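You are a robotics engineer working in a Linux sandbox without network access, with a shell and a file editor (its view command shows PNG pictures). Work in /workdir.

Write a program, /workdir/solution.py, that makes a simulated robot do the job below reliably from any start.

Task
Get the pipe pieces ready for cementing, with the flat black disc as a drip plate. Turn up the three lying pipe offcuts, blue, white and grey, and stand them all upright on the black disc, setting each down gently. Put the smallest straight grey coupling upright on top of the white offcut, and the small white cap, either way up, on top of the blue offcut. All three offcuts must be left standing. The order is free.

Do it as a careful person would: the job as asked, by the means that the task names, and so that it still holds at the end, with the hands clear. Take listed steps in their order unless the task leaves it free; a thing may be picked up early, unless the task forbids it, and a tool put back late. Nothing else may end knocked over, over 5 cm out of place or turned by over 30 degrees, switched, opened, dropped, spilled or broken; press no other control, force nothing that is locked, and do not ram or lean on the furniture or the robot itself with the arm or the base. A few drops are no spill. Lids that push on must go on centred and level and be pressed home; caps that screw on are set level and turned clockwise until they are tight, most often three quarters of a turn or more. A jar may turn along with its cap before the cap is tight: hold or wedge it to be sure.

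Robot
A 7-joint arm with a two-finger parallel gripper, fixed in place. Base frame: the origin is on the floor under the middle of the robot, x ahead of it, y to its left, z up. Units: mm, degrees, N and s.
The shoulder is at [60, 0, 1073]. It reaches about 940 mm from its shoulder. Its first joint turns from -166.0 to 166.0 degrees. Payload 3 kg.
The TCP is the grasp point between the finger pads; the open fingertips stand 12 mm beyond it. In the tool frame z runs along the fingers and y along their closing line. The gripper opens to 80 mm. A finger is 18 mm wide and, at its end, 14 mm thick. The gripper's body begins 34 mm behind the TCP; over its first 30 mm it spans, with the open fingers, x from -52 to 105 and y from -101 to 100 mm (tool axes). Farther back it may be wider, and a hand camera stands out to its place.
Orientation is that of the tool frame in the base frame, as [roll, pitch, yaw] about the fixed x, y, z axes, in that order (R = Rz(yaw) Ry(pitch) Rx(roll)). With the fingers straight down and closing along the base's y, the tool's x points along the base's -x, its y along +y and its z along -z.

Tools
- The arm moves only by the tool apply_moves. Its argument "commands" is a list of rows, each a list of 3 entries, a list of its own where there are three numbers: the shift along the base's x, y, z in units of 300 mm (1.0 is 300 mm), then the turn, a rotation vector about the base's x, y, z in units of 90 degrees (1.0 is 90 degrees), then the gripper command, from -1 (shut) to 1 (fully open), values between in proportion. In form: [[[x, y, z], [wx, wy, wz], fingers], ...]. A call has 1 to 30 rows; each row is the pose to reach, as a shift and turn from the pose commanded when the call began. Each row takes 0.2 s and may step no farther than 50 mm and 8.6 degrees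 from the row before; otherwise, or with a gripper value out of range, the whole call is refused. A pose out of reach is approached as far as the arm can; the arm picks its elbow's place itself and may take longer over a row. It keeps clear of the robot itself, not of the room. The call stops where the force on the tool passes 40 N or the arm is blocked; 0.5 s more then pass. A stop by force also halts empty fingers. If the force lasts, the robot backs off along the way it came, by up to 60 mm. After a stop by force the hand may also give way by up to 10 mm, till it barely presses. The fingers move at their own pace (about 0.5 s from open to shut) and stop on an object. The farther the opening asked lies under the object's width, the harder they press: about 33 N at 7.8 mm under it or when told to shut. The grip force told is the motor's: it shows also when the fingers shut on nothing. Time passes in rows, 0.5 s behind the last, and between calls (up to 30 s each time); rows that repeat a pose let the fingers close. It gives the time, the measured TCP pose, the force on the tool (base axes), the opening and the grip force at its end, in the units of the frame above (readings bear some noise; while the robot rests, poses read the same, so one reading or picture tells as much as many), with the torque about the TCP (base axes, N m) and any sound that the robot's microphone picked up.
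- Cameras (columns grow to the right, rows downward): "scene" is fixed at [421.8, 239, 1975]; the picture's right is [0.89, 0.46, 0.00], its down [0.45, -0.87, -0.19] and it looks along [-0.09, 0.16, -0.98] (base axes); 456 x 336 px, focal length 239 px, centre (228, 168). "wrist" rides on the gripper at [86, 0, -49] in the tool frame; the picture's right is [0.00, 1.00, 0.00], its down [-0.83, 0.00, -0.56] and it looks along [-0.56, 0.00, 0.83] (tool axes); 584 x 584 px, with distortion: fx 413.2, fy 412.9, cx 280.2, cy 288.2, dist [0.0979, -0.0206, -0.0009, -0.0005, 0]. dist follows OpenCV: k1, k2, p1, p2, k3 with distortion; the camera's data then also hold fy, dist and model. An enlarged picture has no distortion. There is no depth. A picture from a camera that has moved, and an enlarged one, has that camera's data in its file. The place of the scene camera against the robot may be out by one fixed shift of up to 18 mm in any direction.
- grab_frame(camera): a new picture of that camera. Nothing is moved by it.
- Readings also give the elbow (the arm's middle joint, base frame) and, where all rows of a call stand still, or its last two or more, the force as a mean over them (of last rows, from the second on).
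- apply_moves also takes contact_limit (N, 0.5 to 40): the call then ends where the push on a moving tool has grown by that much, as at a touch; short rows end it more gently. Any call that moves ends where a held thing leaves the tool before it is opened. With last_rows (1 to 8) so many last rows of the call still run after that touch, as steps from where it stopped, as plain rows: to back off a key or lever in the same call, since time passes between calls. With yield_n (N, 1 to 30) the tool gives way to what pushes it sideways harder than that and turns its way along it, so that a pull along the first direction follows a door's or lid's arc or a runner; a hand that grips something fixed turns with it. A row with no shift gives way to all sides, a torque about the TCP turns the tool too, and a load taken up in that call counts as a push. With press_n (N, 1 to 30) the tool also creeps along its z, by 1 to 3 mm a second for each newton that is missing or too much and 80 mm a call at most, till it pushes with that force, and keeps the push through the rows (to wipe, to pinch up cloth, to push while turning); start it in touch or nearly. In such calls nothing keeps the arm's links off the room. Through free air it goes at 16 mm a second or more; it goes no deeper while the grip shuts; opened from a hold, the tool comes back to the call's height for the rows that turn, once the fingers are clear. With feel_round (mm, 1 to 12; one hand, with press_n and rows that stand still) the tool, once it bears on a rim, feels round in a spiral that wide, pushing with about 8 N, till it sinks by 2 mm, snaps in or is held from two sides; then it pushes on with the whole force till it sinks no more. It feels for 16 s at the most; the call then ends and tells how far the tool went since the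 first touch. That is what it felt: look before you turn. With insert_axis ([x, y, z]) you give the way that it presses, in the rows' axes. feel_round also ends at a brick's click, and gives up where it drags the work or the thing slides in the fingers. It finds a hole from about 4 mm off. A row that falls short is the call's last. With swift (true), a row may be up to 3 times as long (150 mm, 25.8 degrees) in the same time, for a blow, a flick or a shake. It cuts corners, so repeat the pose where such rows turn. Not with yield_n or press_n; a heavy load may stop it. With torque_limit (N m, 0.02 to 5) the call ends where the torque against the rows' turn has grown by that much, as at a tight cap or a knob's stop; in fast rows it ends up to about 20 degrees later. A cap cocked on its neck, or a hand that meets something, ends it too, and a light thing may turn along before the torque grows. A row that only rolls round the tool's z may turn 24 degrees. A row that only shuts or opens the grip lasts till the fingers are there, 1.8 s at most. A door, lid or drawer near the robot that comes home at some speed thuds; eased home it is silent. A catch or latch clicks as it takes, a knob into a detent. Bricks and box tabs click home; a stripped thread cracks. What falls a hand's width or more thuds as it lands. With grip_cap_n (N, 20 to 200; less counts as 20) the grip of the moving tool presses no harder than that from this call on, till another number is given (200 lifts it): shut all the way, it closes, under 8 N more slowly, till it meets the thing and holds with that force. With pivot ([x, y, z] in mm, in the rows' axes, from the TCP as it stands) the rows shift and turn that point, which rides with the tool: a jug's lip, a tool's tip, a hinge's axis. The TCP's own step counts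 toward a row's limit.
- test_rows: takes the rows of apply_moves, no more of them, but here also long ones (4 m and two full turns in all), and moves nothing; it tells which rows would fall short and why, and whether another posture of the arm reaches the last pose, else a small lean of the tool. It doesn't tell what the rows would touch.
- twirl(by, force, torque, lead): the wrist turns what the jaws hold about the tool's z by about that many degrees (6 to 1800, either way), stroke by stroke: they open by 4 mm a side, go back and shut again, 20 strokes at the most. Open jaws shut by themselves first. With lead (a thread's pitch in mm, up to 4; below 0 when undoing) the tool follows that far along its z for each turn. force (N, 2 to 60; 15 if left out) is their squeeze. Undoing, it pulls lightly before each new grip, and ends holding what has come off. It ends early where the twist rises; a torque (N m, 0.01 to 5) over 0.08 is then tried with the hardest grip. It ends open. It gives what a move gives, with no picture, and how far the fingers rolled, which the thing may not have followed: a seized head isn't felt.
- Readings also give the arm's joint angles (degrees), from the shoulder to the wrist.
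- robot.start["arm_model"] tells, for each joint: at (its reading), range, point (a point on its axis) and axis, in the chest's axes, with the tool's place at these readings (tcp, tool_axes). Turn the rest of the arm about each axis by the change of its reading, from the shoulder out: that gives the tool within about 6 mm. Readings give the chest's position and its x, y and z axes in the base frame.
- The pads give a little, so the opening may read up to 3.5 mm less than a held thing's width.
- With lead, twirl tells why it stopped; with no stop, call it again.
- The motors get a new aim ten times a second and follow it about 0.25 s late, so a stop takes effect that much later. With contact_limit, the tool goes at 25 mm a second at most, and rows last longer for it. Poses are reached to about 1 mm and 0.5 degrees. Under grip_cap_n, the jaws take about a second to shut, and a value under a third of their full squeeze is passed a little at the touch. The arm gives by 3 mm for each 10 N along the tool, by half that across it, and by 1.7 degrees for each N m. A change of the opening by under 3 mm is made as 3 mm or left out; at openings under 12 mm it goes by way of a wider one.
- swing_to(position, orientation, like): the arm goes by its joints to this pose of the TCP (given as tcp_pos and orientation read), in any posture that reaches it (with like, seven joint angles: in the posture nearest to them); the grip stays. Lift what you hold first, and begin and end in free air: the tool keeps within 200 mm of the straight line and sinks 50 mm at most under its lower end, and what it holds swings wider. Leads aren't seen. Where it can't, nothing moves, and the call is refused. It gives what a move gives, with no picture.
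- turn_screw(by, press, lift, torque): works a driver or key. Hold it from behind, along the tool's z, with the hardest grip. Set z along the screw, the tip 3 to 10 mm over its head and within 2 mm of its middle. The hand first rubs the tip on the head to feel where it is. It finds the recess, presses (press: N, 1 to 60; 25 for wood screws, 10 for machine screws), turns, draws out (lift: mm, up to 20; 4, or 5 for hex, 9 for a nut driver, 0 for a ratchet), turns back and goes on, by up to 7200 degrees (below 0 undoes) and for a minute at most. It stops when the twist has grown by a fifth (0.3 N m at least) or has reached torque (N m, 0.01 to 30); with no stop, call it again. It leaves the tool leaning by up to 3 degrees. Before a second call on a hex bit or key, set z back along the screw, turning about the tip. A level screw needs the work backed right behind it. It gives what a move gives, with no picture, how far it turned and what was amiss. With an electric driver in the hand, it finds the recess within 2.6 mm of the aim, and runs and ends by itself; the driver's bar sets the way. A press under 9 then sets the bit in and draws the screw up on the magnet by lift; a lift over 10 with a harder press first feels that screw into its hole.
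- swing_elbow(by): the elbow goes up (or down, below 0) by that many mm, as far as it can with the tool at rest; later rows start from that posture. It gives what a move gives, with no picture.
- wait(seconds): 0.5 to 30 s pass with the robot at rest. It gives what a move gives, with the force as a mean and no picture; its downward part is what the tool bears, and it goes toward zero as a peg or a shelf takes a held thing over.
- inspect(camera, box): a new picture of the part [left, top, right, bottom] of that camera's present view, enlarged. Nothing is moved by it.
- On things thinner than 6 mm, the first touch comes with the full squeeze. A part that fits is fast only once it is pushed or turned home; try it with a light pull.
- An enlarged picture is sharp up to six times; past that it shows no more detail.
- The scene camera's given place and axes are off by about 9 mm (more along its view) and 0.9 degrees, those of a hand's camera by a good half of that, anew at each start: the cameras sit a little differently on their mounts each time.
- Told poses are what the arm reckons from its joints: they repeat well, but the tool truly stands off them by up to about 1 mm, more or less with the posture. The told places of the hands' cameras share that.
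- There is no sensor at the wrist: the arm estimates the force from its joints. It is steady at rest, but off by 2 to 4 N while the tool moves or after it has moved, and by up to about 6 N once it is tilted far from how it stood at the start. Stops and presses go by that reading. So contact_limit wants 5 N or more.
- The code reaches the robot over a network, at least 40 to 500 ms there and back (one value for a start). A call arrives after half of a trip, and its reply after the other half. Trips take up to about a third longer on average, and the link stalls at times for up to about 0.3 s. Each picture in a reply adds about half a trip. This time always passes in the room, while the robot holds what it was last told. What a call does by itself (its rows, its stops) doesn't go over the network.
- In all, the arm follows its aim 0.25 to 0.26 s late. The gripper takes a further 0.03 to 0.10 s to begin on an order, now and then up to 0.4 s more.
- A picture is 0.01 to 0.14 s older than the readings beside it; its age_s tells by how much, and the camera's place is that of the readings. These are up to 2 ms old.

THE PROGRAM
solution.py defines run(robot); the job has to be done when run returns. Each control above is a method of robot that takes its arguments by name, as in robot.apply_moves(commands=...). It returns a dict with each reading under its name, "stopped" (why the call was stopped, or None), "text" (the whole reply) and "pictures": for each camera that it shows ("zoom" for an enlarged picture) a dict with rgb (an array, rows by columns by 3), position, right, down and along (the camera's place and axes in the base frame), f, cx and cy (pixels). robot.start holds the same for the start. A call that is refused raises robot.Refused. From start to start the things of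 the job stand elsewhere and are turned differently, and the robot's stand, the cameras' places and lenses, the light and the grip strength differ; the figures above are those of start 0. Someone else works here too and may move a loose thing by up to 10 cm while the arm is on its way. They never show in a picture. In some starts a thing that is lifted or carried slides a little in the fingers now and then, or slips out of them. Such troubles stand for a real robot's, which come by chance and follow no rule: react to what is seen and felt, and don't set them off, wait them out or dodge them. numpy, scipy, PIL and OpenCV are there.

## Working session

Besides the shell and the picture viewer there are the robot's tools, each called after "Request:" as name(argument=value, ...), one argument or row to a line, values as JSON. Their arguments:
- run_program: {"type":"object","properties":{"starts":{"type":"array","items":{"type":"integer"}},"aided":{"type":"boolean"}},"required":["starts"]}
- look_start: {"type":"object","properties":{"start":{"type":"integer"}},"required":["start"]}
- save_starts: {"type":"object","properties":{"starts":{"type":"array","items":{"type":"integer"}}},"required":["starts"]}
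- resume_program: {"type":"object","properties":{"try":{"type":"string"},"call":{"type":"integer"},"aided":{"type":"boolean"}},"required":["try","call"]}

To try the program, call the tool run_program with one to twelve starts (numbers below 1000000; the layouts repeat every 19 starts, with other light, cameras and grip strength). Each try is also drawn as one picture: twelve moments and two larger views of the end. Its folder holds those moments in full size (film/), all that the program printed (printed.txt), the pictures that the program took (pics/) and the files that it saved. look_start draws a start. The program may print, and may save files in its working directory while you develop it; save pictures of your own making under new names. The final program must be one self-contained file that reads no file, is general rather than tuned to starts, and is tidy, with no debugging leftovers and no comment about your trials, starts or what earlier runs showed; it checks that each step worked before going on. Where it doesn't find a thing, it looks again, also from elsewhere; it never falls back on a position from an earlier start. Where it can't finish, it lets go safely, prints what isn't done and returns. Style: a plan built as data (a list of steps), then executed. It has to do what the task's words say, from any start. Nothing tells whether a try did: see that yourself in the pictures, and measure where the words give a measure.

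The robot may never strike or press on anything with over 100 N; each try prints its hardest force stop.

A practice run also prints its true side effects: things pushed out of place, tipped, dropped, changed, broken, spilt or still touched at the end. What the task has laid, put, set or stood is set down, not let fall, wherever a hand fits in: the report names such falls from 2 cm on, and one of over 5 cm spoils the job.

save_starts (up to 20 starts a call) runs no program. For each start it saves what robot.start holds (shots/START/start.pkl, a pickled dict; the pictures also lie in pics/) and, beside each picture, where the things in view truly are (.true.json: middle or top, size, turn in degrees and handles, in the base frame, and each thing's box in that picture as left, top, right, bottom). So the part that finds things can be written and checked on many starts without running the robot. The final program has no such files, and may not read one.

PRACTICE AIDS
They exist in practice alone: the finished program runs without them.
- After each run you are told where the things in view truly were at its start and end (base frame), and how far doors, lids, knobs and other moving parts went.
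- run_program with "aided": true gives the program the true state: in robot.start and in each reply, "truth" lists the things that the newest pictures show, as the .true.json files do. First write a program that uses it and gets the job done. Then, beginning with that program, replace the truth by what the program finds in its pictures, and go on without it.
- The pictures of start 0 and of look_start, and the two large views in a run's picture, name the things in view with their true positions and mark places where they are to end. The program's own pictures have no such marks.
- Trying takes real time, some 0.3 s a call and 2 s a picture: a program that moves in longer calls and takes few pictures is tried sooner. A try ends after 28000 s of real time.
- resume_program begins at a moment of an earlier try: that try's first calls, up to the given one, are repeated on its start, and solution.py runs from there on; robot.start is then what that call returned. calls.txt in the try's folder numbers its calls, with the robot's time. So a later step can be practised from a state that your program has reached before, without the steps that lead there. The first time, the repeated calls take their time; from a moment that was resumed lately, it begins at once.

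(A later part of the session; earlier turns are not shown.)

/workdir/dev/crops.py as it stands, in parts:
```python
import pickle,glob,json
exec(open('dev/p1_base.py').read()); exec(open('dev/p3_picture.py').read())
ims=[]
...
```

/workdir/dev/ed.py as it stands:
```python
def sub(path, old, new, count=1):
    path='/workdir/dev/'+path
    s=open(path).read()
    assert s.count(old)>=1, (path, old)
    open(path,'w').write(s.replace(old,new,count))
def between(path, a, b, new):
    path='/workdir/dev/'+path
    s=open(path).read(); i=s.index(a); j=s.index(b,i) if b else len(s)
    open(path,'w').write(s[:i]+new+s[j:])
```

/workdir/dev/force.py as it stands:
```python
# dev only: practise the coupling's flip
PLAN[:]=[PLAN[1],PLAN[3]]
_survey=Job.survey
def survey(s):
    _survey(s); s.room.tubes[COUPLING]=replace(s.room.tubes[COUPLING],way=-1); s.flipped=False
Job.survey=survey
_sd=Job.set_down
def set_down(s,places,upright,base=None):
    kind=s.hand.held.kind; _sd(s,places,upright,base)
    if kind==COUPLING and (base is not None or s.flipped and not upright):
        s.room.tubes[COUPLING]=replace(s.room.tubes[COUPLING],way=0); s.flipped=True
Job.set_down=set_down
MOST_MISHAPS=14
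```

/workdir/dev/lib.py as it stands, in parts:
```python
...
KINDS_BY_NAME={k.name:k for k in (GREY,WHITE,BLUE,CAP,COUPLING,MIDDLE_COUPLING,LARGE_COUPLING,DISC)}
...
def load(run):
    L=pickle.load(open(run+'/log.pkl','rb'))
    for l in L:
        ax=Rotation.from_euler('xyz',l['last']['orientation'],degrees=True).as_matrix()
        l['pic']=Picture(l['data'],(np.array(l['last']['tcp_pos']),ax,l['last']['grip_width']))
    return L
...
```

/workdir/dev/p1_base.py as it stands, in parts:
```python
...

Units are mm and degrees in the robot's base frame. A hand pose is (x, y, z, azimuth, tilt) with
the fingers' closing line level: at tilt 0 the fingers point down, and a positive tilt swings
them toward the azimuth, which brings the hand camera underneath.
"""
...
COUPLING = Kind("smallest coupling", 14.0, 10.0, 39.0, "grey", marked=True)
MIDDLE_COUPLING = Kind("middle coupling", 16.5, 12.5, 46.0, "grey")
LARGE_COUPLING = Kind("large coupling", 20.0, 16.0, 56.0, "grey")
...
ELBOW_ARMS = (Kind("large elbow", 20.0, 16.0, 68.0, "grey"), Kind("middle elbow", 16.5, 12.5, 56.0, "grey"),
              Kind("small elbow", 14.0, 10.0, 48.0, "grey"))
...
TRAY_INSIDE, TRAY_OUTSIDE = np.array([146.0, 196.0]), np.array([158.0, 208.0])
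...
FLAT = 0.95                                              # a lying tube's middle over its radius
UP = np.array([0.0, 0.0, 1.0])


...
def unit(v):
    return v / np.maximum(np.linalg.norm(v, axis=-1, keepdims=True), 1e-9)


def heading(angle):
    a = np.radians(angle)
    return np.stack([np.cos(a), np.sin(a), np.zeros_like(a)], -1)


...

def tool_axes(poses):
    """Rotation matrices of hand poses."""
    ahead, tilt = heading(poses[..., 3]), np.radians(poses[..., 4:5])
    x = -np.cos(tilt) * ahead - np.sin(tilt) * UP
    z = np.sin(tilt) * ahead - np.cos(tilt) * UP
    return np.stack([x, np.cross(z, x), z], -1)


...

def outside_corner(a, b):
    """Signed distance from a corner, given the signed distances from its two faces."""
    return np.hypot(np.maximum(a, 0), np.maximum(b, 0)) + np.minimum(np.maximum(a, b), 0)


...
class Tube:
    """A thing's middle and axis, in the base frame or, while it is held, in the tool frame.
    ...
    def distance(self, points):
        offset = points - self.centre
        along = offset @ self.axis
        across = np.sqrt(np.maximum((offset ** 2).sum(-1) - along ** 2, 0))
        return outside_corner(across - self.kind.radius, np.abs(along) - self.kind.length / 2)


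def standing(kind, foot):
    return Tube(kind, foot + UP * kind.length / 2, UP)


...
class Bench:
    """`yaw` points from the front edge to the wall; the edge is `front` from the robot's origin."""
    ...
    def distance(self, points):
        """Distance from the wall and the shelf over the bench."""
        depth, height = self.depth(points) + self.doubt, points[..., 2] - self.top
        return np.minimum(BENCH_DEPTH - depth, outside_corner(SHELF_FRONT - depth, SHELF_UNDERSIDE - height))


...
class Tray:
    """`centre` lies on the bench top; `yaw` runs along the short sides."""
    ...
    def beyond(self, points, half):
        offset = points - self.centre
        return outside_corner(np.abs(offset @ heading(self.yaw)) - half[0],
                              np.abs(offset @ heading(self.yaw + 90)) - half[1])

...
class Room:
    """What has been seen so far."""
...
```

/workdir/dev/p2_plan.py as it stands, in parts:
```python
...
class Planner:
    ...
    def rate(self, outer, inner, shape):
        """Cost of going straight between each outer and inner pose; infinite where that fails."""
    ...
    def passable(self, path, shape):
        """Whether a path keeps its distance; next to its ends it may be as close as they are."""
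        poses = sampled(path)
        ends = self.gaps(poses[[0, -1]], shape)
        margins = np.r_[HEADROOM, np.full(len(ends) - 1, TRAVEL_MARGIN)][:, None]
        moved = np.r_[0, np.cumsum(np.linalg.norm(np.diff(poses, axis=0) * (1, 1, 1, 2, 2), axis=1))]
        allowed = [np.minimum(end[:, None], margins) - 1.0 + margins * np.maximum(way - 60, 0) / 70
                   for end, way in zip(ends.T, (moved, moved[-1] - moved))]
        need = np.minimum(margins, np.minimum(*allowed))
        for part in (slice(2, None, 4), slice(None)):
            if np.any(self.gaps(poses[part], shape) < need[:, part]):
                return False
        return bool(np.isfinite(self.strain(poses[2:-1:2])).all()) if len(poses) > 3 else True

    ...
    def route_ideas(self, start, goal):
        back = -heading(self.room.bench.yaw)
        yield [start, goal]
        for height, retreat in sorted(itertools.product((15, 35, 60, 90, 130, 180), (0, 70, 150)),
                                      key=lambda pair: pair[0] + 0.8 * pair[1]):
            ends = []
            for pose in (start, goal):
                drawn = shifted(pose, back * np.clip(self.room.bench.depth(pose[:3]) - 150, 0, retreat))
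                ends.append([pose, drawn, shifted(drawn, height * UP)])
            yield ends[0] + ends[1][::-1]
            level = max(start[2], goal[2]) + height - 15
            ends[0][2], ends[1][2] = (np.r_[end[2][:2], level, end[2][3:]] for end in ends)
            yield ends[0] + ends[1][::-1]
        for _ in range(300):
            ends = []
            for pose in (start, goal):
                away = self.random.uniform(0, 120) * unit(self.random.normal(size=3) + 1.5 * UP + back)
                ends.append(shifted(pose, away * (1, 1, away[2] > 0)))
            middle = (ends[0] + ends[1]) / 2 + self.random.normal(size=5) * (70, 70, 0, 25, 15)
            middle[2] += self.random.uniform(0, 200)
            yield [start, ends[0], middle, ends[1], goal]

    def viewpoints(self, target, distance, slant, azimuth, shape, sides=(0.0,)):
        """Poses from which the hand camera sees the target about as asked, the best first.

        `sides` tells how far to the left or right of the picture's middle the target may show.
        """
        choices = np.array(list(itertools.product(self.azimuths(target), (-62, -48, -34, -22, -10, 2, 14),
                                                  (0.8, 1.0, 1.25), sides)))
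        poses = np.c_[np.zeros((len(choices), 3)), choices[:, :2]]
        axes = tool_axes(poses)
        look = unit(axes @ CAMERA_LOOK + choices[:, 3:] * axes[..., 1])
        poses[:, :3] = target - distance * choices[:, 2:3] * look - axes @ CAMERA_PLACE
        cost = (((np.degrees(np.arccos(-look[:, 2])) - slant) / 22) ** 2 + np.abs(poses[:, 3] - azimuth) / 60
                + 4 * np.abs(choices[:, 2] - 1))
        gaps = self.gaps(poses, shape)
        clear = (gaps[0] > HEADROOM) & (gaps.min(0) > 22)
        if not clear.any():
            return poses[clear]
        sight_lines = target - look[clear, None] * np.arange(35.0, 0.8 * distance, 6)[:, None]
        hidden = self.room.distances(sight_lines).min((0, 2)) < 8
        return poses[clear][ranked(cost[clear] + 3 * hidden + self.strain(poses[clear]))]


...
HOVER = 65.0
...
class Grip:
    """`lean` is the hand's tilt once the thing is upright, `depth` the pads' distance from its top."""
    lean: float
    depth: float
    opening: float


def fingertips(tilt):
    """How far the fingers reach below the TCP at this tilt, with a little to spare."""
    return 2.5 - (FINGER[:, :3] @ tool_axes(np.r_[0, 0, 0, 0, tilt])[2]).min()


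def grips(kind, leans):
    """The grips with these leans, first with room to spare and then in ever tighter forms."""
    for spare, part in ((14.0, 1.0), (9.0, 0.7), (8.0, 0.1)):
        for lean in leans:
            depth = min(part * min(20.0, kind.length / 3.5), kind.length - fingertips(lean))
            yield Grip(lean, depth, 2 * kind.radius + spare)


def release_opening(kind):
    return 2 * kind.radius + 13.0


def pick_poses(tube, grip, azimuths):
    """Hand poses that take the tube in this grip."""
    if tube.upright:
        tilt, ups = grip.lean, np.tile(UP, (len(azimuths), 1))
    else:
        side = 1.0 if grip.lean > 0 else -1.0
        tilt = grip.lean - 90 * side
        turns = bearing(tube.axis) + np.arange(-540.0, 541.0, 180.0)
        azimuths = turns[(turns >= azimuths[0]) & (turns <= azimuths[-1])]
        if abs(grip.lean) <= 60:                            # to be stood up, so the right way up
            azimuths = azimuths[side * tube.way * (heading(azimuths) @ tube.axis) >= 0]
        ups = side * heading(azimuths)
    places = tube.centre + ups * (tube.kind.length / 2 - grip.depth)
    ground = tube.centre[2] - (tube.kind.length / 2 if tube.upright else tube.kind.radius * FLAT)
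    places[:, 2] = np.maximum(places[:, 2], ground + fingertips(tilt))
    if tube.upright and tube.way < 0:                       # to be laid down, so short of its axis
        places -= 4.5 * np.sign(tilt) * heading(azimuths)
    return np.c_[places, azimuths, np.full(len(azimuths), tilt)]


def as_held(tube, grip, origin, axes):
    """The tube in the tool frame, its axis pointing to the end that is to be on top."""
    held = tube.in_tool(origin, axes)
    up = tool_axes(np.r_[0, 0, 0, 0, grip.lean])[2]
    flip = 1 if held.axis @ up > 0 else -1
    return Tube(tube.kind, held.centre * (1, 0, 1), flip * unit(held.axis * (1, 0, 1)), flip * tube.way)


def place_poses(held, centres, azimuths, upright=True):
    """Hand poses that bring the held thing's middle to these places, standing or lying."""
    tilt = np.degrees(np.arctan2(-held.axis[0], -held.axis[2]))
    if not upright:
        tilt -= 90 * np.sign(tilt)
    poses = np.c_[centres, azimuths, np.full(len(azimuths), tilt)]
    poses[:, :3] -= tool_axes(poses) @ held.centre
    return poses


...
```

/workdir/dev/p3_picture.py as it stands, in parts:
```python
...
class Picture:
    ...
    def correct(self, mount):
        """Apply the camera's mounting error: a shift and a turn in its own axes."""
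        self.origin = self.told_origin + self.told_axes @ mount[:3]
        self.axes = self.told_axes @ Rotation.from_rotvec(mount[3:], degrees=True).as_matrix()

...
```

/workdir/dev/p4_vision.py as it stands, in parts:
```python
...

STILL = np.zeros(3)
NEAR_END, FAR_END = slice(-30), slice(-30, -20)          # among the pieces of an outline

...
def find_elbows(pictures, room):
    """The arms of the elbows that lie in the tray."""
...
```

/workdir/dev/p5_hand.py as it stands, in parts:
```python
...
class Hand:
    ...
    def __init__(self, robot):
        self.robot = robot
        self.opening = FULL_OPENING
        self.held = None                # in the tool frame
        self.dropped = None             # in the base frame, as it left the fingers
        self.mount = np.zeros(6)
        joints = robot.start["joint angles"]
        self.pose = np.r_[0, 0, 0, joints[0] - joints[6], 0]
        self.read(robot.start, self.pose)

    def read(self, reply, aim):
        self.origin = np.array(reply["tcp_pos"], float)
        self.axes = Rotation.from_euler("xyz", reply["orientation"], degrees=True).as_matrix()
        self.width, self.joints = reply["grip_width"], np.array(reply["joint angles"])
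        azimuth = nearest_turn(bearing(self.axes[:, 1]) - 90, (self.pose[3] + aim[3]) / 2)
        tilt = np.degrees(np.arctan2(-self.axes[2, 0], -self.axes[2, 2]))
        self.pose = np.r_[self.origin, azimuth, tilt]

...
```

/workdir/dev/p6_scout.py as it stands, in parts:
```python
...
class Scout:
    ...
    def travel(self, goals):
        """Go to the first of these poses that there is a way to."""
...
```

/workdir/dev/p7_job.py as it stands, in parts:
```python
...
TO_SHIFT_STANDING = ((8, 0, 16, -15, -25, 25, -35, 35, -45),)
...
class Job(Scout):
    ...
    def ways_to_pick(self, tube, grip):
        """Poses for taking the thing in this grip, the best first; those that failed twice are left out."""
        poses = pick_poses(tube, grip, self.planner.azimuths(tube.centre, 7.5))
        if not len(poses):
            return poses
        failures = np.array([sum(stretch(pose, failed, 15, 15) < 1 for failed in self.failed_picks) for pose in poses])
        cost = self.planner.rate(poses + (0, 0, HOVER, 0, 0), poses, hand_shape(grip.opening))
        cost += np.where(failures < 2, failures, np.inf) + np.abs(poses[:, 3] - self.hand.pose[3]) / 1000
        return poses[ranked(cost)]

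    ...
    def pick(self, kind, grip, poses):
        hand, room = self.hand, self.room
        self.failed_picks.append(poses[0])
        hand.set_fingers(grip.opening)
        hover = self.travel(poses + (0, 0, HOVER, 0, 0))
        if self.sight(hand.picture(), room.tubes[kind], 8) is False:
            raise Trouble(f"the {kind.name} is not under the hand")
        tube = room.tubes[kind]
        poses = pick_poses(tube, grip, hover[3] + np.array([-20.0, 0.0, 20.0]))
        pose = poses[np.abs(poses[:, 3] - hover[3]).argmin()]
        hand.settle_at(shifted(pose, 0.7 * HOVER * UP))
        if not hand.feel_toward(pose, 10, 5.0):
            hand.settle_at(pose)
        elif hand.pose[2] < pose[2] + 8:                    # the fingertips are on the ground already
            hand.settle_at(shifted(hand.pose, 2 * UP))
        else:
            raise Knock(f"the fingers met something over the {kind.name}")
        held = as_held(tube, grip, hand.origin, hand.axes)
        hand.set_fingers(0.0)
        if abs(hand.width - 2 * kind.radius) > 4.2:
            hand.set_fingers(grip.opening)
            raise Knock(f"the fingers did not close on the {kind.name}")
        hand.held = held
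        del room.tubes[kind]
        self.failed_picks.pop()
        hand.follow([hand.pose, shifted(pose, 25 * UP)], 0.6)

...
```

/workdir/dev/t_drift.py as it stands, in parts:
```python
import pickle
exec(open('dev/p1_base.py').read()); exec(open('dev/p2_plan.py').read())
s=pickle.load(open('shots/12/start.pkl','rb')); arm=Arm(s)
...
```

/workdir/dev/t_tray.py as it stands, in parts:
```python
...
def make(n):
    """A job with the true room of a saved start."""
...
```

```bash
cd /workdir; for s in 1 7 6; do echo "== $s"; grep -v '^     ' runs/013_start$s/moves.txt | grep -v 'PIC\|SOLVE' | sed -n '/ROOM/,$p' | cut -c1-170 | awk 'NR>12' | head -75; done
```

```text
== 1
  SIGHT white offcut strict YES s=0.65 e=0.58 sh=1.00 col=True shift=[ 1.5 -0.6  0. ] err [-1.3  0.1  0. ] tilt 0/178
> 128.5 find smallest coupling
  SIGHT smallest coupling strict YES s=0.69 e=0.63 sh=1.00 col=True shift=[-1.2 -1.   0. ] err [-0.2 -0.  -0.5] tilt 0/0
  WAY -1 [0. 0. 1.] {'tilt': 0, 'yaw': -136.0}
> 138.2 choose_grip smallest coupling smallest coupling
  GRIP (Grip(lean=8, depth=11.142857142857142, opening=42.0), array([167., 728., 892., 164.,   8.]))
> 138.2 pick smallest coupling
  SIGHT smallest coupling loose YES s=0.66 e=0.62 sh=1.00 col=True shift=[0.3 0.  0. ] err [ 0.1  0.  -0.5] tilt 0/0
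> 151.5 put_aside
> 151.5 put_aside/set_down
  LOAD smallest coupling s=0.62 change=[-0.4  0.2  1. ] 0.0 err [ 0.   0.3 -1.1] tilt 0/0
  TROUBLE found no place for the smallest coupling
> 152.6 put_aside/set_down
  LOAD smallest coupling s=0.62 change=[-0.  0.  0.] 0.0 err [-0.   0.2 -1.1] tilt 0/0
  LOAD smallest coupling s=0.63 change=[-0.6  0.   0.3] 0.0 err [ 1.2 -0.6 -1.9] tilt 0/0
  LOAD smallest coupling s=0.64 change=[-0.3  0.1  0.1] 0.0 err [ 1.3 -0.4 -1.7] tilt 0/0
  SIGHT smallest coupling strict YES s=0.60 e=0.62 sh=1.00 col=True shift=[-1.6 -0.1  0. ] err [-1.  -0.3 -0.5] tilt 0/0
> 182.2 find smallest coupling
  SIGHT smallest coupling strict YES s=0.63 e=0.63 sh=1.00 col=True shift=[-1.3  0.2  0. ] err [-0.7  0.1 -0.5] tilt 0/0
  WAY -1 [0. 0. 1.] {'tilt': 0, 'yaw': 83.0}
> 187.3 choose_grip smallest coupling smallest coupling
  GRIP (Grip(lean=42, depth=1.1142857142857143, opening=36.0), array([739., 285., 898., 128.,  42.]))
> 187.3 pick smallest coupling
  SIGHT smallest coupling loose YES s=0.66 e=0.63 sh=1.00 col=True shift=[-0.1  0.2  0. ] err [-0.8  0.3 -0.5] tilt 0/0
> 205.7 put_aside
> 205.7 put_aside/set_down
  LOAD smallest coupling s=0.63 change=[-0.4  1.3  1.5] 0.0 err [-0.6  0.7 -1.3] tilt 0/0
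  LOAD smallest coupling s=0.64 change=[ 0.1 -0.1  0. ] 0.0 err [-0.5 -0.4 -1.8] tilt 90/90
  LOAD smallest coupling s=0.63 change=[ 0.  -0.1 -0. ] 0.0 err [-0.9 -0.2 -1.8] tilt 90/90
  SIGHT smallest coupling strict YES s=0.59 e=0.57 sh=1.00 col=True shift=[-2.1 -1.2  0. ] err [-0.5 -0.3 -0.7] tilt 90/91
> 238.5 find smallest coupling
  SIGHT smallest coupling strict YES s=0.61 e=0.58 sh=1.00 col=True shift=[-1.9 -0.9  0. ] err [-0.3 -0.  -0.7] tilt 90/91
  WAY -1 [ 0.39 -0.92  0.  ] {'tilt': 91, 'yaw': -158.0}
> 243.9 choose_grip smallest coupling smallest coupling
  GRIP (Grip(lean=42, depth=11.142857142857142, opening=42.0), array([732., 295., 877., 113., -48.]))
> 243.9 pick smallest coupling
  SIGHT smallest coupling loose YES s=0.63 e=0.61 sh=1.00 col=True shift=[ 0.3 -0.6  0. ] err [ 0.  -0.6 -0.7] tilt 90/91
> 268.2 set_down white offcut
  LOAD smallest coupling s=0.58 change=[-0.9 -1.   0.3] 0.0 err [-0.3 -1.1 -1.4] tilt 90/90
  SIGHT white offcut loose YES s=0.48 e=0.41 sh=1.00 col=True shift=[ 2.  -0.8  0. ] err [-0.7 -0.1  0. ] tilt 0/178
  LOAD smallest coupling s=0.68 change=[-0.6 -0.   0.4] 0.0 err [ 1.1  1.5 -1.2] tilt 0/177
  LOAD smallest coupling s=0.68 change=[-0.  -0.   0.1] 0.0 err [ 0.9  1.1 -0.6] tilt 0/178
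  SIGHT smallest coupling strict YES s=0.67 e=0.63 sh=1.00 col=True shift=[2.  0.1 0. ] err [ 2.3  2.  -0.5] tilt 0/178
> 295.6 find smallest coupling
  SIGHT smallest coupling strict YES s=0.59 e=0.60 sh=1.00 col=True shift=[ 0.1 -1.9  0. ] err [ 0.4  0.  -0.5] tilt 0/178
  WAY 0 [0. 0. 1.] {'tilt': 178, 'yaw': 81.0}
> 301.3 read_way_up smallest coupling
  SIGHT smallest coupling loose YES s=0.61 e=0.61 sh=1.00 col=True shift=[ 0.1 -0.4  0. ] err [ 0.5 -0.4 -0.5] tilt 0/178
  MARKS [0.01  0.041]
  SIGHT smallest coupling loose YES s=0.60 e=0.59 sh=1.00 col=True shift=[-0.   0.2  0. ] err [ 0.4 -0.2 -0.5] tilt 0/178
  MARKS [0.   0.79]
  WAY -1 [0. 0. 1.] {'tilt': 178, 'yaw': 81.0}
> 310.4 choose_grip smallest coupling smallest coupling
  GRIP (Grip(lean=42, depth=11.142857142857142, opening=42.0), array([568., 492., 995.,  44.,  42.]))
> 310.4 pick smallest coupling
  SIGHT smallest coupling loose YES s=0.59 e=0.60 sh=1.00 col=True shift=[1.  0.9 0. ] err [ 1.4  0.7 -0.5] tilt 0/178
> 323.2 put_aside
> 323.2 put_aside/set_down
  LOAD smallest coupling s=0.68 change=[-0.1 -1.   0.7] 0.0 err [ 1.3  1.4 -0.8] tilt 0/179
  LOAD smallest coupling s=0.59 change=[ 0.2 -0.4  0.1] 0.0 err [-0.6  0.4 -1.8] tilt 90/89
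  LOAD smallest coupling s=0.57 change=[ 0.1  0.  -0. ] 0.0 err [-0.7  0.5 -1.9] tilt 90/89
  SIGHT smallest coupling strict YES s=0.61 e=0.60 sh=1.00 col=True shift=[-0.   0.6  0. ] err [-0.7  0.3 -0.7] tilt 90/91
> 350.4 find smallest coupling
  SIGHT smallest coupling strict YES s=0.66 e=0.64 sh=1.00 col=True shift=[0.1 0.5 0. ] err [-0.5  0.3 -0.7] tilt 90/91
  WAY 0 [ 0.16 -0.99  0.  ] {'tilt': 91, 'yaw': 9.0}
> 356.0 read_way_up smallest coupling
  SIGHT smallest coupling loose YES s=0.64 e=0.63 sh=1.00 col=True shift=[0.4 0.3 0. ] err [-0.2  0.6 -0.7] tilt 90/91
  MARKS [0.103 0.076]
  SIGHT smallest coupling loose YES s=0.61 e=0.61 sh=1.00 col=True shift=[-0.2 -0.6  0. ] err [-0.3 -0.  -0.7] tilt 90/91
  MARKS [0.222 0.264]
  SIGHT smallest coupling loose YES s=0.62 e=0.58 sh=1.00 col=True shift=[-0.5  0.1  0. ] err [-0.9  0.  -0.7] tilt 90/91
  MARKS [0.009 0.229]
  SIGHT smallest coupling loose YES s=0.62 e=0.63 sh=1.00 col=True shift=[1.1 0.3 0. ] err [ 0.2  0.4 -0.7] tilt 90/91
  MARKS [0.119 0.21 ]
  SIGHT smallest coupling loose YES s=0.61 e=0.63 sh=1.00 col=True shift=[-1.   0.2  0. ] err [-0.8  0.6 -0.7] tilt 90/91
== 7
  SIGHT white offcut strict no s=0.37 e=0.10 sh=1.00 col=None shift=[ 0.2 -1.2  0. ] err [2.2 1.2 0. ] tilt 0/178
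> 133.1 find white offcut
  SIGHT white offcut strict YES s=0.55 e=0.46 sh=1.00 col=True shift=[-0.5 -2.1  0. ] err [1.5 0.3 0. ] tilt 0/178
> 139.0 find smallest coupling
  SIGHT smallest coupling strict YES s=0.68 e=0.61 sh=1.00 col=True shift=[ 1.1 -0.1  0. ] err [-0.2  0.6 -0.5] tilt 0/0
  WAY -1 [0. 0. 1.] {'tilt': 0, 'yaw': 179.0}
> 145.6 choose_grip smallest coupling smallest coupling
  GRIP (Grip(lean=8, depth=11.142857142857142, opening=42.0), array([633., 348., 892., 114.,   8.]))
> 145.6 pick smallest coupling
  SIGHT smallest coupling loose YES s=0.63 e=0.61 sh=1.00 col=True shift=[-0.8  1.7  0. ] err [-1.   2.3 -0.5] tilt 0/0
> 166.2 put_aside
> 166.2 put_aside/set_down
  LOAD smallest coupling s=0.56 change=[ 0.5  0.2 -0.4] 1.1 err [-1.   1.7  0.4] tilt 1/0
  TROUBLE found no place for the smallest coupling
> 167.4 put_aside/set_down
  LOAD smallest coupling s=0.57 change=[-0.  0. -0.] 0.0 err [-1.   1.7  0.4] tilt 1/0
  LOAD smallest coupling s=0.60 change=[-0.1  0.3 -0.1] 0.0 err [1.5 1.2 0.4] tilt 0/1
  LOAD smallest coupling s=0.63 change=[-0.   0.  -0.1] 0.0 err [1.5 1.3 0.4] tilt 0/1
  SIGHT smallest coupling strict YES s=0.58 e=0.58 sh=1.00 col=True shift=[ 0.4 -0.7  0. ] err [ 1.6  0.9 -0.5] tilt 0/0
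> 196.8 find smallest coupling
  SIGHT smallest coupling strict YES s=0.59 e=0.54 sh=1.00 col=True shift=[-0.8 -0.3  0. ] err [ 0.4  1.2 -0.5] tilt 0/0
  WAY -1 [0. 0. 1.] {'tilt': 0, 'yaw': 52.0}
> 202.6 choose_grip smallest coupling smallest coupling
  GRIP (Grip(lean=42, depth=1.1142857142857143, opening=36.0), array([ 643., -132.,  898.,  137.,   42.]))
> 202.6 pick smallest coupling
  SIGHT smallest coupling loose YES s=0.55 e=0.41 sh=1.00 col=True shift=[-1.7  1.2  0. ] err [-1.3  2.4 -0.5] tilt 0/0
> 223.3 put_aside
> 223.3 put_aside/set_down
  LOAD smallest coupling s=0.67 change=[-0.3 -0.1 -1.3] 0.0 err [-0.8  1.9  0.6] tilt 0/0
  LOAD smallest coupling s=0.59 change=[ 0.4  0.  -0.6] 0.0 err [1.1 0.8 0.1] tilt 90/90
  LOAD smallest coupling s=0.56 change=[0. 0. 0.] 0.0 err [1.  0.6 0.1] tilt 90/90
  SIGHT smallest coupling strict YES s=0.57 e=0.53 sh=1.00 col=True shift=[-2.5 -2.3  0. ] err [ 0.7  0.2 -0.7] tilt 90/90
> 257.9 find smallest coupling
  SIGHT smallest coupling strict YES s=0.60 e=0.57 sh=1.00 col=True shift=[-2.6 -1.8  0. ] err [ 0.7  0.7 -0.7] tilt 90/90
  WAY -1 [ 0.55 -0.84  0.  ] {'tilt': 90, 'yaw': -147.0}
> 263.9 choose_grip smallest coupling smallest coupling
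  GRIP (Grip(lean=58, depth=11.142857142857142, opening=42.0), array([ 633., -123.,  877.,  123.,  -32.]))
> 263.9 pick smallest coupling
  SIGHT smallest coupling loose YES s=0.56 e=0.52 sh=1.00 col=True shift=[-0.7  0.2  0. ] err [-0.   0.9 -0.7] tilt 90/90
> 288.8 set_down white offcut
  LOAD smallest coupling s=0.48 change=[-0.4 -0.3 -0.4] 0.0 err [-0.   2.  -0.5] tilt 90/91
  SIGHT white offcut loose no s=0.20 e=0.06 sh=0.77 col=None shift=[-0.4  0.7  0. ] err [1.1 1.  0. ] tilt 0/178
  TROUBLE the white offcut is not under the smallest coupling
> 304.6 recover
> 304.6 find white offcut
  SIGHT white offcut strict YES s=0.55 e=0.52 sh=1.00 col=True shift=[-0.2  0.9  0. ] err [1.3 1.2 0. ] tilt 0/178
> 311.7 set_down white offcut
  LOAD smallest coupling s=0.56 change=[-0.3 -0.   0.1] 0.0 err [2.2 0.8 0.3] tilt 44/137
  SIGHT white offcut loose no s=0.22 e=0.09 sh=0.77 col=None shift=[ 0.6 -0.2  0. ] err [1.9 1.  0. ] tilt 0/178
  TROUBLE the white offcut is not under the smallest coupling
> 318.8 recover
> 318.8 find white offcut
  SIGHT white offcut strict YES s=0.55 e=0.53 sh=1.00 col=True shift=[-0.2 -0.3  0. ] err [1.1 0.9 0. ] tilt 0/178
> 324.7 set_down white offcut
  LOAD smallest coupling s=0.53 change=[-0.1  0.  -0.1] 0.0 err [ 1.7  0.7 -0. ] tilt 44/136
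  SIGHT white offcut loose no s=0.22 e=0.08 sh=0.77 col=None shift=[0.2 0.5 0. ] err [1.3 1.4 0. ] tilt 0/178
  TROUBLE the white offcut is not under the smallest coupling
> 331.8 recover
> 331.8 find white offcut
  SIGHT white offcut strict YES s=0.55 e=0.52 sh=1.00 col=True shift=[-0.6  0.3  0. ] err [0.5 1.2 0. ] tilt 0/178
> 337.5 set_down white offcut
  LOAD smallest coupling s=0.54 change=[ 0. -0. -0.] 0.0 err [1.5 1.2 0.4] tilt 44/137
  SIGHT white offcut loose no s=0.20 e=0.06 sh=0.77 col=None shift=[1.5 0.  0. ] err [2.  1.2 0. ] tilt 0/178
  TROUBLE the white offcut is not under the smallest coupling
> 344.6 recover
> 344.6 find white offcut
  SIGHT white offcut strict YES s=0.54 e=0.51 sh=1.00 col=True shift=[ 0.6 -0.1  0. ] err [1.1 1.  0. ] tilt 0/178
> 350.4 set_down white offcut
  LOAD smallest coupling s=0.55 change=[ 0.  -0.1  0. ] 0.0 err [ 2.1  0.4 -0.1] tilt 44/137
  SIGHT white offcut loose no s=0.21 e=0.08 sh=0.77 col=None shift=[0.2 0.2 0. ] err [1.3 1.2 0. ] tilt 0/178
  TROUBLE the white offcut is not under the smallest coupling
> 357.4 recover
> 357.4 find white offcut
  SIGHT white offcut strict YES s=0.56 e=0.54 sh=1.00 col=True shift=[ 0.2 -0.3  0. ] err [1.3 0.8 0. ] tilt 0/178
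> 363.1 set_down white offcut
== 6
  SIGHT white offcut strict YES s=0.60 e=0.38 sh=1.00 col=True shift=[ 0.9 -0.2  0. ] err [-1.2  0.1  0. ] tilt 0/178
> 137.6 find smallest coupling
  SIGHT smallest coupling strict YES s=0.68 e=0.57 sh=1.00 col=True shift=[ 0.2 -0.4  0. ] err [ 0.6 -0.1 -0.5] tilt 0/0
  WAY -1 [0. 0. 1.] {'tilt': 0, 'yaw': -136.0}
> 150.7 choose_grip smallest coupling smallest coupling
  GRIP (Grip(lean=8, depth=11.142857142857142, opening=42.0), array([203., 621., 892., 160.,   8.]))
> 150.7 pick smallest coupling
  TRUTH moved smallest coupling [198.0, 623.0, 884.0] -> [226.0, 633.0, 884.0] 0
  TRUTH moved smallest coupling [226.0, 633.0, 884.0] -> [249.0, 641.0, 884.0] 0
  SIGHT smallest coupling loose no s=0.24 e=0.20 sh=1.00 col=None shift=[-8.   3.4  0. ] err [-58.4 -14.8  -0.5] tilt 0/0
  TROUBLE the smallest coupling is not under the hand
> 157.2 recover
> 157.2 find smallest coupling
  SIGHT smallest coupling strict no s=0.26 e=0.24 sh=1.00 col=None shift=[-19.4 -18.8   0. ] err [-69.8 -37.   -0.5] tilt 0/0
  SIGHT smallest coupling strict YES s=0.67 e=0.56 sh=1.00 col=True shift=[-0.2  0.   0. ] err [ 0.3 -0.4 -0.5] tilt 0/0
  WAY -1 [0. 0. 1.] {'tilt': 0, 'yaw': -134.0}
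> 169.3 choose_grip smallest coupling smallest coupling
  GRIP (Grip(lean=8, depth=11.142857142857142, opening=42.0), array([250., 636., 892.,  96.,   8.]))
> 169.3 pick smallest coupling
  SIGHT smallest coupling loose YES s=0.67 e=0.73 sh=0.87 col=True shift=[-0.   0.9  0. ] err [ 0.2  0.4 -0.5] tilt 0/0
> 183.6 put_aside
> 183.6 put_aside/set_down
  LOAD smallest coupling s=0.52 change=[-0.4 -0.8 -0.6] 0.0 err [ 1.  -0.8  1. ] tilt 0/0
  TROUBLE found no place for the smallest coupling
> 184.9 put_aside/set_down
  LOAD smallest coupling s=0.51 change=[-0.  0. -0.] 0.0 err [ 0.9 -0.8  1. ] tilt 0/0
  LOAD smallest coupling s=0.71 change=[ 0.  -0.1  0.2] 0.0 err [ 0.2 -0.6  1.2] tilt 0/0
  LOAD smallest coupling s=0.66 change=[-0.2  0.  -0.1] 0.0 err [-0.3 -0.2  0.7] tilt 0/0
  SIGHT smallest coupling strict YES s=0.62 e=0.55 sh=1.00 col=True shift=[-0.5 -0.5  0. ] err [-0.3 -0.6 -0.5] tilt 0/0
> 212.6 find smallest coupling
  SIGHT smallest coupling strict YES s=0.61 e=0.51 sh=1.00 col=True shift=[ 0.3 -0.1  0. ] err [ 0.4 -0.2 -0.5] tilt 0/0
  WAY -1 [0. 0. 1.] {'tilt': 0, 'yaw': -42.0}
> 218.4 choose_grip smallest coupling smallest coupling
  GRIP (Grip(lean=42, depth=1.1142857142857143, opening=36.0), array([487., 229., 898., 178.,  42.]))
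> 218.4 pick smallest coupling
  SIGHT smallest coupling loose YES s=0.60 e=0.38 sh=1.00 col=True shift=[-1.8 -0.1  0. ] err [-1.4 -0.3 -0.5] tilt 0/0
> 235.3 put_aside
> 235.3 put_aside/set_down
  LOAD smallest coupling s=0.61 change=[ 0.5 -1.2 -1.7] 0.0 err [-0.2 -0.3  0.4] tilt 0/1
  TROUBLE found no place for the smallest coupling
> 236.6 put_aside/set_down
  LOAD smallest coupling s=0.60 change=[-0.  0. -0.] 0.0 err [-0.2 -0.3  0.4] tilt 0/1
  TROUBLE found no place for the smallest coupling
  TROUBLE found no place for the smallest coupling
> 238.6 recover
> 238.6 put_aside
> 238.6 put_aside/set_down
  LOAD smallest coupling s=0.60 change=[ 0.1  0.  -0. ] 0.0 err [-0.2 -0.2  0.5] tilt 0/1
  TROUBLE found no place for the smallest coupling
> 240.6 put_aside/set_down
  LOAD smallest coupling s=0.60 change=[ 0.  -0.1 -0. ] 0.0 err [-0.1 -0.2  0.4] tilt 0/1
  TROUBLE found no place for the smallest coupling
  TROUBLE found no place for the smallest coupling
> 242.7 recover
> 242.7 put_aside
> 242.7 put_aside/set_down
  LOAD smallest coupling s=0.61 change=[ 0.1 -0.7  0.1] 0.0 err [-0.1  0.4  0.2] tilt 0/0
  TROUBLE found no place for the smallest coupling
> 244.8 put_aside/set_down
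  LOAD smallest coupling s=0.61 change=[-0.  -0.  -0.1] 0.0 err [-0.   0.5  0.4] tilt 0/0
  TROUBLE found no place for the smallest coupling
  TROUBLE found no place for the smallest coupling
> 246.8 recover
> 246.8 put_aside
> 246.8 put_aside/set_down
  LOAD smallest coupling s=0.61 change=[0. 0. 0.] 0.0 err [-0.   0.5  0.3] tilt 0/0
  TROUBLE found no place for the smallest coupling
> 248.9 put_aside/set_down
  LOAD smallest coupling s=0.62 change=[0.1 0.  0.1] 0.0 err [-0.   0.4  0.3] tilt 0/0
  TROUBLE found no place for the smallest coupling
  TROUBLE found no place for the smallest coupling
> 250.9 recover
> 250.9 put_aside
> 250.9 put_aside/set_down
  LOAD smallest coupling s=0.61 change=[-0. -0. -0.] 0.0 err [-0.   0.5  0.3] tilt 0/0
```

```bash
cd /workdir; grep -h -m3 'TRUTH moved' runs/011_start3/moves.txt | head -3; cat > dev/t_moves.py <<'EOF'
exec(open('/workdir/dev/lib.py').read())
import re
for run in sys.argv[1:]:
    try: L=pickle.load(open(run+'/log.pkl','rb'))
    except Exception: continue
    prev={}
    for i,l in enumerate(L):
        tr=l['truth'].get('tray')
        for n,t in l['truth'].items():
            c=np.array(t['centre'])
            if n in prev and np.linalg.norm(c-prev[n])>15 and abs(c[2]-prev[n][2])<1.5 and not (l['held'] and l['held'][0]==n):
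                yaw=tr['yaw']+180
                loc=lambda p:((p-tr['centre'])@heading(np.array(yaw)),(p-tr['centre'])@heading(np.array(yaw+90)))
                print(run[-12:],i,l['tag'],n,np.round(loc(prev[n])),np.round(loc(c)),round(np.linalg.norm(c-prev[n])))
            prev[n]=c
EOF
python dev/t_moves.py runs/01[123]_*; grep -B8 -A4 'TRUTH moved small' runs/013_start6/moves.txt | head -30 | cut -c1-150
```

```text
  TRUTH moved smallest coupling [163.0, 659.0, 884.0] -> [180.0, 736.0, 884.0] 0
s/011_start3 69 find smallest coupling smallest coupling [-32. 133.] [ 37. 172.] 79
s/012_start3 10 pick grey offcut grey offcut [-126. -494.] [-197. -512.] 74
s/012_start4 34 find smallest coupling smallest coupling [-32. 133.] [  5. 114.] 42
s/012_start5 36 pick smallest coupling smallest coupling [-32. 133.] [-78.  67.] 80
s/013_start6 16 pick smallest coupling smallest coupling [-33. 132.] [ 15. 106.] 54
     149.4 2 [218.1, 605.3, 1068.1] [179.9, -10.0, -42.4] [0.1, 0.0, 1.1] 80.1 [59, 18, 22, 96, -15, 74, -53]  
  PIC 15 find smallest coupling
  SIGHT smallest coupling strict YES s=0.68 e=0.57 sh=1.00 col=True shift=[ 0.2 -0.4  0. ] err [ 0.6 -0.1 -0.5] tilt 0/0
  WAY -1 [0. 0. 1.] {'tilt': 0, 'yaw': -136.0}
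> 150.7 choose_grip smallest coupling smallest coupling
  GRIP (Grip(lean=8, depth=11.142857142857142, opening=42.0), array([203., 621., 892., 160.,   8.]))
> 150.7 pick smallest coupling
     153.4 2 [218.1, 605.3, 1068.1] [179.9, -10.0, -42.4] [0.1, -0.1, 1.1] 42.0 [59, 18, 22, 96, -15, 74, -53]  
  TRUTH moved smallest coupling [198.0, 623.0, 884.0] -> [226.0, 633.0, 884.0] 0
     155.9 7 [202.4, 621.3, 956.7] [-179.9, 8.2, -20.3] [0.1, 0.4, 0.7] 42.0 [52, 24, 26, 107, -2, 51, -83]  
  TRUTH moved smallest coupling [226.0, 633.0, 884.0] -> [249.0, 641.0, 884.0] 0
  PIC 16 pick smallest coupling
  SIGHT smallest coupling loose no s=0.24 e=0.20 sh=1.00 col=None shift=[-8.   3.4  0. ] err [-58.4 -14.8  -0.5] tilt 0/0
  TROUBLE the smallest coupling is not under the hand
> 157.2 recover
```

```bash
cd /workdir; cat dev/t_elbow.py; cat > /tmp/el.py <<'EOF'
exec(open('/workdir/dev/lib.py').read())
L=load('runs/013_start6'); l=L[9]; r=l['room']; room=Room(Bench(**r['bench'])); room.tray=Tray(**r['tray']); room.tubes={KINDS_BY_NAME[n]:Tube(KINDS_BY_NAME[n],c,a) for n,c,a in r['tubes']}
P=[x['pic'] for x in L[:4]]
for p in P: p.correct(l['mount'])
tr=l['truth']['tray']; yaw=tr['yaw']+180; M=np.array([heading(np.array(yaw)),heading(np.array(yaw+90)),UP])
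print(tr)
for e in find_elbows(P,room): print(e.kind.name,(M@(e.centre-np.r_[tr['centre'][:2],860])).round(1).tolist(),(M@e.axis).round(3).tolist())
EOF
python /tmp/el.py
```

```text
exec(open('dev/lib.py').read())
ims=[]
for run in sys.argv[1:]:
    L=load(run); m=L[-1]['mount']; P=[l['pic'] for l in L[:4]]
    for p in P: p.correct(m)
    r=L[10]['room']; room=Room(Bench(**r['bench'])); room.tray=Tray(**r['tray']); room.tubes={KINDS_BY_NAME[n]:Tube(KINDS_BY_NAME[n],c,a) for n,c,a in r['tubes']}
    t0=time.time(); A=find_elbows(P,room); print(run,round(time.time()-t0,1),[((a.centre-room.tray.centre)@heading(room.bench.yaw+np.array([0.,90])).T).round().tolist() for a in A])
    ims.append(draw(P[3],A))
sheet(ims,4,400)
{'name': 'parts tray', 'centre': [318.0, 559.0, 915.0], 'size': [300.0, 400.0, 110.0], 'yaw': -132.0, 'tilt': 0, 'foot_top_z': [860.0, 970.0]}
large elbow [60.1, -66.3, 23.0] [-0.989, -0.15, 0.0]
large elbow [76.0, -78.1, 23.0] [0.15, -0.989, 0.0]
middle elbow [72.7, 24.7, 19.7] [-0.987, 0.163, 0.0]
middle elbow [82.2, 11.5, 19.7] [-0.163, -0.987, 0.0]
small elbow [60.6, 129.8, 17.3] [-0.989, -0.15, 0.0]
small elbow [72.0, 121.4, 17.3] [0.15, -0.989, 0.0]
```

```bash
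cd /workdir; cat > dev/t_moved.py <<'EOF'
exec(open('/workdir/dev/t_tray.py').read().split("if __name__")[0])
def make2(n):
    job,loc=make(n); room=job.room
    E=[(0,[60.1,-66.3,23.0],[-0.989,-0.15]),(0,[76.0,-78.1,23.0],[0.15,-0.989]),(1,[72.7,24.7,19.7],[-0.987,0.163]),(1,[82.2,11.5,19.7],[-0.163,-0.987]),(2,[60.6,129.8,17.3],[-0.989,-0.15]),(2,[72.0,121.4,17.3],[0.15,-0.989])]
    room.elbows=[Tube(ELBOW_ARMS[k],loc(*c),unit(loc(*a,0)-loc(0,0,0))) for k,c,a in E]
    return job,loc
def spots(job,loc,count,clear=8,seed=0):
    room=job.room; rng=np.random.default_rng(seed); out=[]
    others=[room.tubes[MIDDLE_COUPLING],room.tubes[LARGE_COUPLING]]+room.elbows
    while len(out)<count:
        a,d=rng.uniform(0,360),rng.uniform(40,100); uv=np.array([-32,133.])+d*heading(np.array(a))[:2]
        path=np.linspace(loc(-32,133,18),loc(*uv,18),30)
        if min(o.distance(path).min() for o in others)>14+clear and (-room.tray.beyond(path,TRAY_INSIDE)).min()>14+clear: out.append(uv)
    return out
if __name__=='__main__':
    job,loc=make2(int(sys.argv[1])); room=job.room; bad=[]; S=spots(job,loc,int(sys.argv[2]),6)
    for uv in S:
        t=standing(COUPLING,loc(*uv,4)); room.tubes[COUPLING]=t; ok=None
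        for g in grips(COUPLING,TO_SHIFT_STANDING[0]):
            if len(job.ways_to_pick(t,g)): ok=g; break
        print(uv.round(),ok and (ok.lean,round(ok.depth),ok.opening),end='; ',flush=True)
        if ok is None: bad.append(uv.round().tolist())
    print('\nBAD',len(bad),len(S),bad)
EOF
(python dev/t_moved.py 1 80 > /tmp/a.txt &  python dev/t_moved.py 2 80 > /tmp/b.txt; wait); cat /tmp/a.txt; tail -1 /tmp/b.txt
```

```text
[-69.  90.] (8, 11, 42.0); [  8. 143.] (8, 11, 42.0); [ -6. 100.] (8, 11, 42.0); [15. 78.] (8, 11, 42.0); [ 15. 141.] (16, 11, 42.0); [-70.  64.] (0, 11, 42.0); [ -1. 103.] (8, 11, 42.0); [-57. 175.] None; [-27. 176.] (-25, 11, 42.0); [-75. 162.] None; [ 31. 173.] (-25, 11, 42.0); [-63. 168.] None; [-98.  64.] (16, 11, 42.0); [-104.  176.] None; [37. 76.] (8, 11, 42.0); [  8. 114.] (8, 11, 42.0); [-8. 96.] (0, 11, 42.0); [ 9. 98.] (8, 11, 42.0); [  9. 173.] (-25, 11, 42.0); [-4. 93.] (0, 11, 42.0); [ 38. 171.] (-35, 11, 42.0); [ 13. 117.] (8, 11, 42.0); [ -3. 100.] (8, 11, 42.0); [20. 85.] (8, 11, 42.0); [33. 72.] (8, 11, 42.0); [-80.  48.] (8, 11, 42.0); [ 3. 91.] (0, 11, 42.0); [-56.  87.] (0, 11, 42.0); [ 11. 123.] (16, 1, 36.0); [ 22. 166.] (-25, 11, 42.0); [16. 84.] (8, 11, 42.0); [  9. 109.] (8, 11, 42.0); [  8. 153.] (-35, 11, 42.0); [21. 76.] (8, 11, 42.0); [ 30. 174.] (-25, 11, 42.0); [-85.  55.] (8, 11, 42.0); [ 51. 169.] None; [-76. 173.] None; [  0. 102.] (8, 11, 42.0); [-65. 155.] None; [22. 71.] (8, 11, 42.0); [-66. 161.] None; [28. 88.] (8, 11, 42.0); [  4. 106.] (8, 11, 42.0); [ 17. 115.] (8, 11, 42.0); [ 12. 110.] (8, 11, 42.0); [  5. 151.] (16, 11, 42.0); [ 14. 126.] (-25, 1, 36.0); [-84.  67.] (8, 11, 42.0); [ 21. 163.] (-25, 11, 42.0); [ 15. 116.] (8, 8, 37.0); [-85. 176.] None; [  1. 156.] (25, 11, 42.0); [-74.  88.] (8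, 11, 42.0); [-98. 173.] None; [  2. 107.] (8, 11, 42.0); [ 47. 169.] (-45, 11, 42.0); [-84.  72.] (8, 11, 42.0); [46. 74.] (8, 11, 42.0); [ -7. 165.] (-15, 11, 42.0); [ -2. 175.] (-25, 11, 42.0); [ 8. 90.] (0, 11, 42.0); [-65.  88.] (8, 11, 42.0); [ 4. 90.] (0, 11, 42.0); [-97.  65.] (16, 11, 42.0); [ -8. 176.] (-25, 11, 42.0); [  0. 164.] (-15, 11, 42.0); [-73.  65.] (8, 11, 42.0); [ 33. 171.] (-25, 11, 42.0); [ 19. 163.] (-25, 11, 42.0); [22. 92.] (8, 11, 42.0); [11. 97.] (8, 11, 42.0); [-64.  76.] (0, 11, 42.0); [  9. 170.] (-25, 11, 42.0); [22. 80.] (8, 11, 42.0); [  4. 152.] (16, 11, 42.0); [ 12. 125.] (16, 1, 36.0); [-72. 170.] None; [  8. 120.] (0, 11, 42.0); [  6. 150.] (16, 11, 42.0); 
BAD 11 80 [[-57.0, 175.0], [-75.0, 162.0], [-63.0, 168.0], [-104.0, 176.0], [51.0, 169.0], [-76.0, 173.0], [-65.0, 155.0], [-66.0, 161.0], [-85.0, 176.0], [-98.0, 173.0], [-72.0, 170.0]]
BAD 12 80 [[-57.0, 175.0], [-75.0, 162.0], [-63.0, 168.0], [-104.0, 176.0], [51.0, 169.0], [-76.0, 173.0], [-65.0, 155.0], [-66.0, 161.0], [14.0, 126.0], [-85.0, 176.0], [-98.0, 173.0], [-72.0, 170.0]]
```

```bash
cd /workdir
cat > /tmp/e2.py <<'EOF'
exec(open('/workdir/dev/ed.py').read())
sub('p1_base.py','''A hand pose is (x, y, z, azimuth, tilt) with
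the fingers' closing line level: at tilt 0 the fingers point down, and a positive tilt swings
them toward the azimuth, which brings the hand camera underneath.''','''A hand pose is (x, y, z, azimuth, tilt, roll).
At tilt 0 the fingers point down; a positive tilt swings them toward the azimuth, which brings the
hand camera underneath. The roll is the slope of the fingers' closing line, and mostly 0.''')
between('p1_base.py','def tool_axes','def outside_corner','''def posed(place, azimuth, tilt, roll=0.0):
    return np.stack(np.broadcast_arrays(*np.transpose(place), azimuth, tilt, roll), -1)


def tool_axes(poses):
    """Rotation matrices of hand poses."""
    ahead, tilt, roll = heading(poses[..., 3]), np.radians(poses[..., 4:5]), np.radians(poses[..., 5:6])
    up = np.cos(roll) * UP - np.sin(roll) * np.cross(UP, ahead)
    x = -np.cos(tilt) * ahead - np.sin(tilt) * up
    z = np.sin(tilt) * ahead - np.cos(tilt) * up
    return np.stack([x, np.cross(z, x), z], -1)


def shifted(pose, by):
    return pose + np.r_[by, STILL]


''')
sub('p1_base.py','''UP = np.array([0.0, 0.0, 1.0])
''','''UP, STILL = np.array([0.0, 0.0, 1.0]), np.zeros(3)
''')
sub('p4_vision.py','STILL = np.zeros(3)\n','')
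sub('p2_plan.py','(1, 1, 1, 2, 2)','(1, 1, 1, 2, 2, 2)')
sub('p2_plan.py','normal(size=5) * (70, 70, 0, 25, 15)','normal(size=6) * (70, 70, 0, 25, 15, 0)')
sub('p2_plan.py','np.c_[np.zeros((len(choices), 3)), choices[:, :2]]','posed(STILL, choices[:, 0], choices[:, 1])')
sub('p2_plan.py','''    opening: float

''','''    opening: float
    roll: float = 0.0

''')
sub('p2_plan.py','tool_axes(np.r_[0, 0, 0, 0, tilt])','tool_axes(posed(STILL, 0, tilt))')
sub('p2_plan.py','tool_axes(np.r_[0, 0, 0, 0, grip.lean])','tool_axes(posed(STILL, 0, grip.lean))')
sub('p2_plan.py','np.c_[places, azimuths, np.full(len(azimuths), tilt)]','posed(places, azimuths, tilt, grip.roll)')
sub('p2_plan.py','np.c_[centres, azimuths, np.full(len(azimuths), tilt)]','posed(centres, azimuths, tilt)')
sub('p2_plan.py','def release_opening','''def rolled_grips(kind):
    """Grips for a corner, where the palm must slope over a wall; the thing swings into line with the pads."""
    for roll, depth, lean, side in itertools.product((10, 16, 22, 28, 34, 40), (7.0, 3.0), (-25, 0, 25, -38), (1, -1)):
        yield Grip(lean, depth, 2 * kind.radius + 9 + 0.4 * roll, side * roll)


def release_opening''')
sub('p5_hand.py','np.r_[0, 0, 0, joints[0] - joints[6], 0]','posed(STILL, joints[0] - joints[6], 0)')
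sub('p5_hand.py','self.pose = np.r_[self.origin, azimuth, tilt]','self.pose = posed(self.origin, azimuth, tilt, np.degrees(np.arcsin(self.axes[2, 1])))')
sub('p7_job.py','self.planner.rate(poses + (0, 0, HOVER, 0, 0), poses','self.planner.rate(shifted(poses, HOVER * UP), poses')
sub('p7_job.py','self.travel(poses + (0, 0, HOVER, 0, 0))','self.travel(shifted(poses, HOVER * UP))')
EOF
python /tmp/e2.py; cat > /tmp/t.py <<'EOF'
exec(open('/workdir/dev/t_moved.py').read().rsplit("if __name__",1)[0])
job,loc=make2(int(sys.argv[1])); room=job.room
for uv in [[-57.0, 175.0], [-75.0, 162.0], [-63.0, 168.0], [-104.0, 176.0], [51.0, 169.0], [-76.0, 173.0], [-65.0, 155.0], [-66.0, 161.0], [14.0, 126.0], [-85.0, 176.0], [-98.0, 173.0], [-72.0, 170.0]]:
    t=standing(COUPLING,loc(*uv,4)); room.tubes[COUPLING]=t; ok=None; t0=time.time()
    for g in rolled_grips(COUPLING):
        P=job.ways_to_pick(t,g)
        if len(P): ok=g; break
    print(uv,ok,ok and (P[0,3]-room.tray.yaw).round(),round(time.time()-t0,1),flush=True)
EOF
(python /tmp/t.py 1 > /tmp/a.txt &  python /tmp/t.py 2 > /tmp/b.txt; wait); cat /tmp/a.txt /tmp/b.txt
```

```text
[-57.0, 175.0] Grip(lean=-25, depth=7.0, opening=43.4, roll=-16) -82.0 0.5
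[-75.0, 162.0] None None 2.4
[-63.0, 168.0] Grip(lean=-38, depth=7.0, opening=43.4, roll=-16) -75.0 0.6
[-104.0, 176.0] None None 2.8
[51.0, 169.0] Grip(lean=-38, depth=7.0, opening=41.0, roll=10) -102.0 0.2
[-76.0, 173.0] None None 2.4
[-65.0, 155.0] None None 2.3
[-66.0, 161.0] None None 2.4
[14.0, 126.0] Grip(lean=0, depth=3.0, opening=43.4, roll=-16) 114.0 0.6
[-85.0, 176.0] None None 2.4
[-98.0, 173.0] None None 2.8
[-72.0, 170.0] Grip(lean=-38, depth=3.0, opening=45.8, roll=-22) -74.0 1.3
[-57.0, 175.0] Grip(lean=-25, depth=7.0, opening=43.4, roll=-16) -85.0 0.6
[-75.0, 162.0] Grip(lean=-38, depth=3.0, opening=45.8, roll=-22) -70.0 1.7
[-63.0, 168.0] Grip(lean=-38, depth=7.0, opening=43.4, roll=-16) -77.0 0.9
[-104.0, 176.0] None None 3.3
[51.0, 169.0] Grip(lean=-25, depth=7.0, opening=41.0, roll=10) -97.0 0.0
[-76.0, 173.0] None None 3.2
[-65.0, 155.0] None None 3.1
[-66.0, 161.0] None None 3.1
[14.0, 126.0] None None 2.6
[-85.0, 176.0] None None 3.2
[-98.0, 173.0] None None 3.2
[-72.0, 170.0] None None 3.1
```

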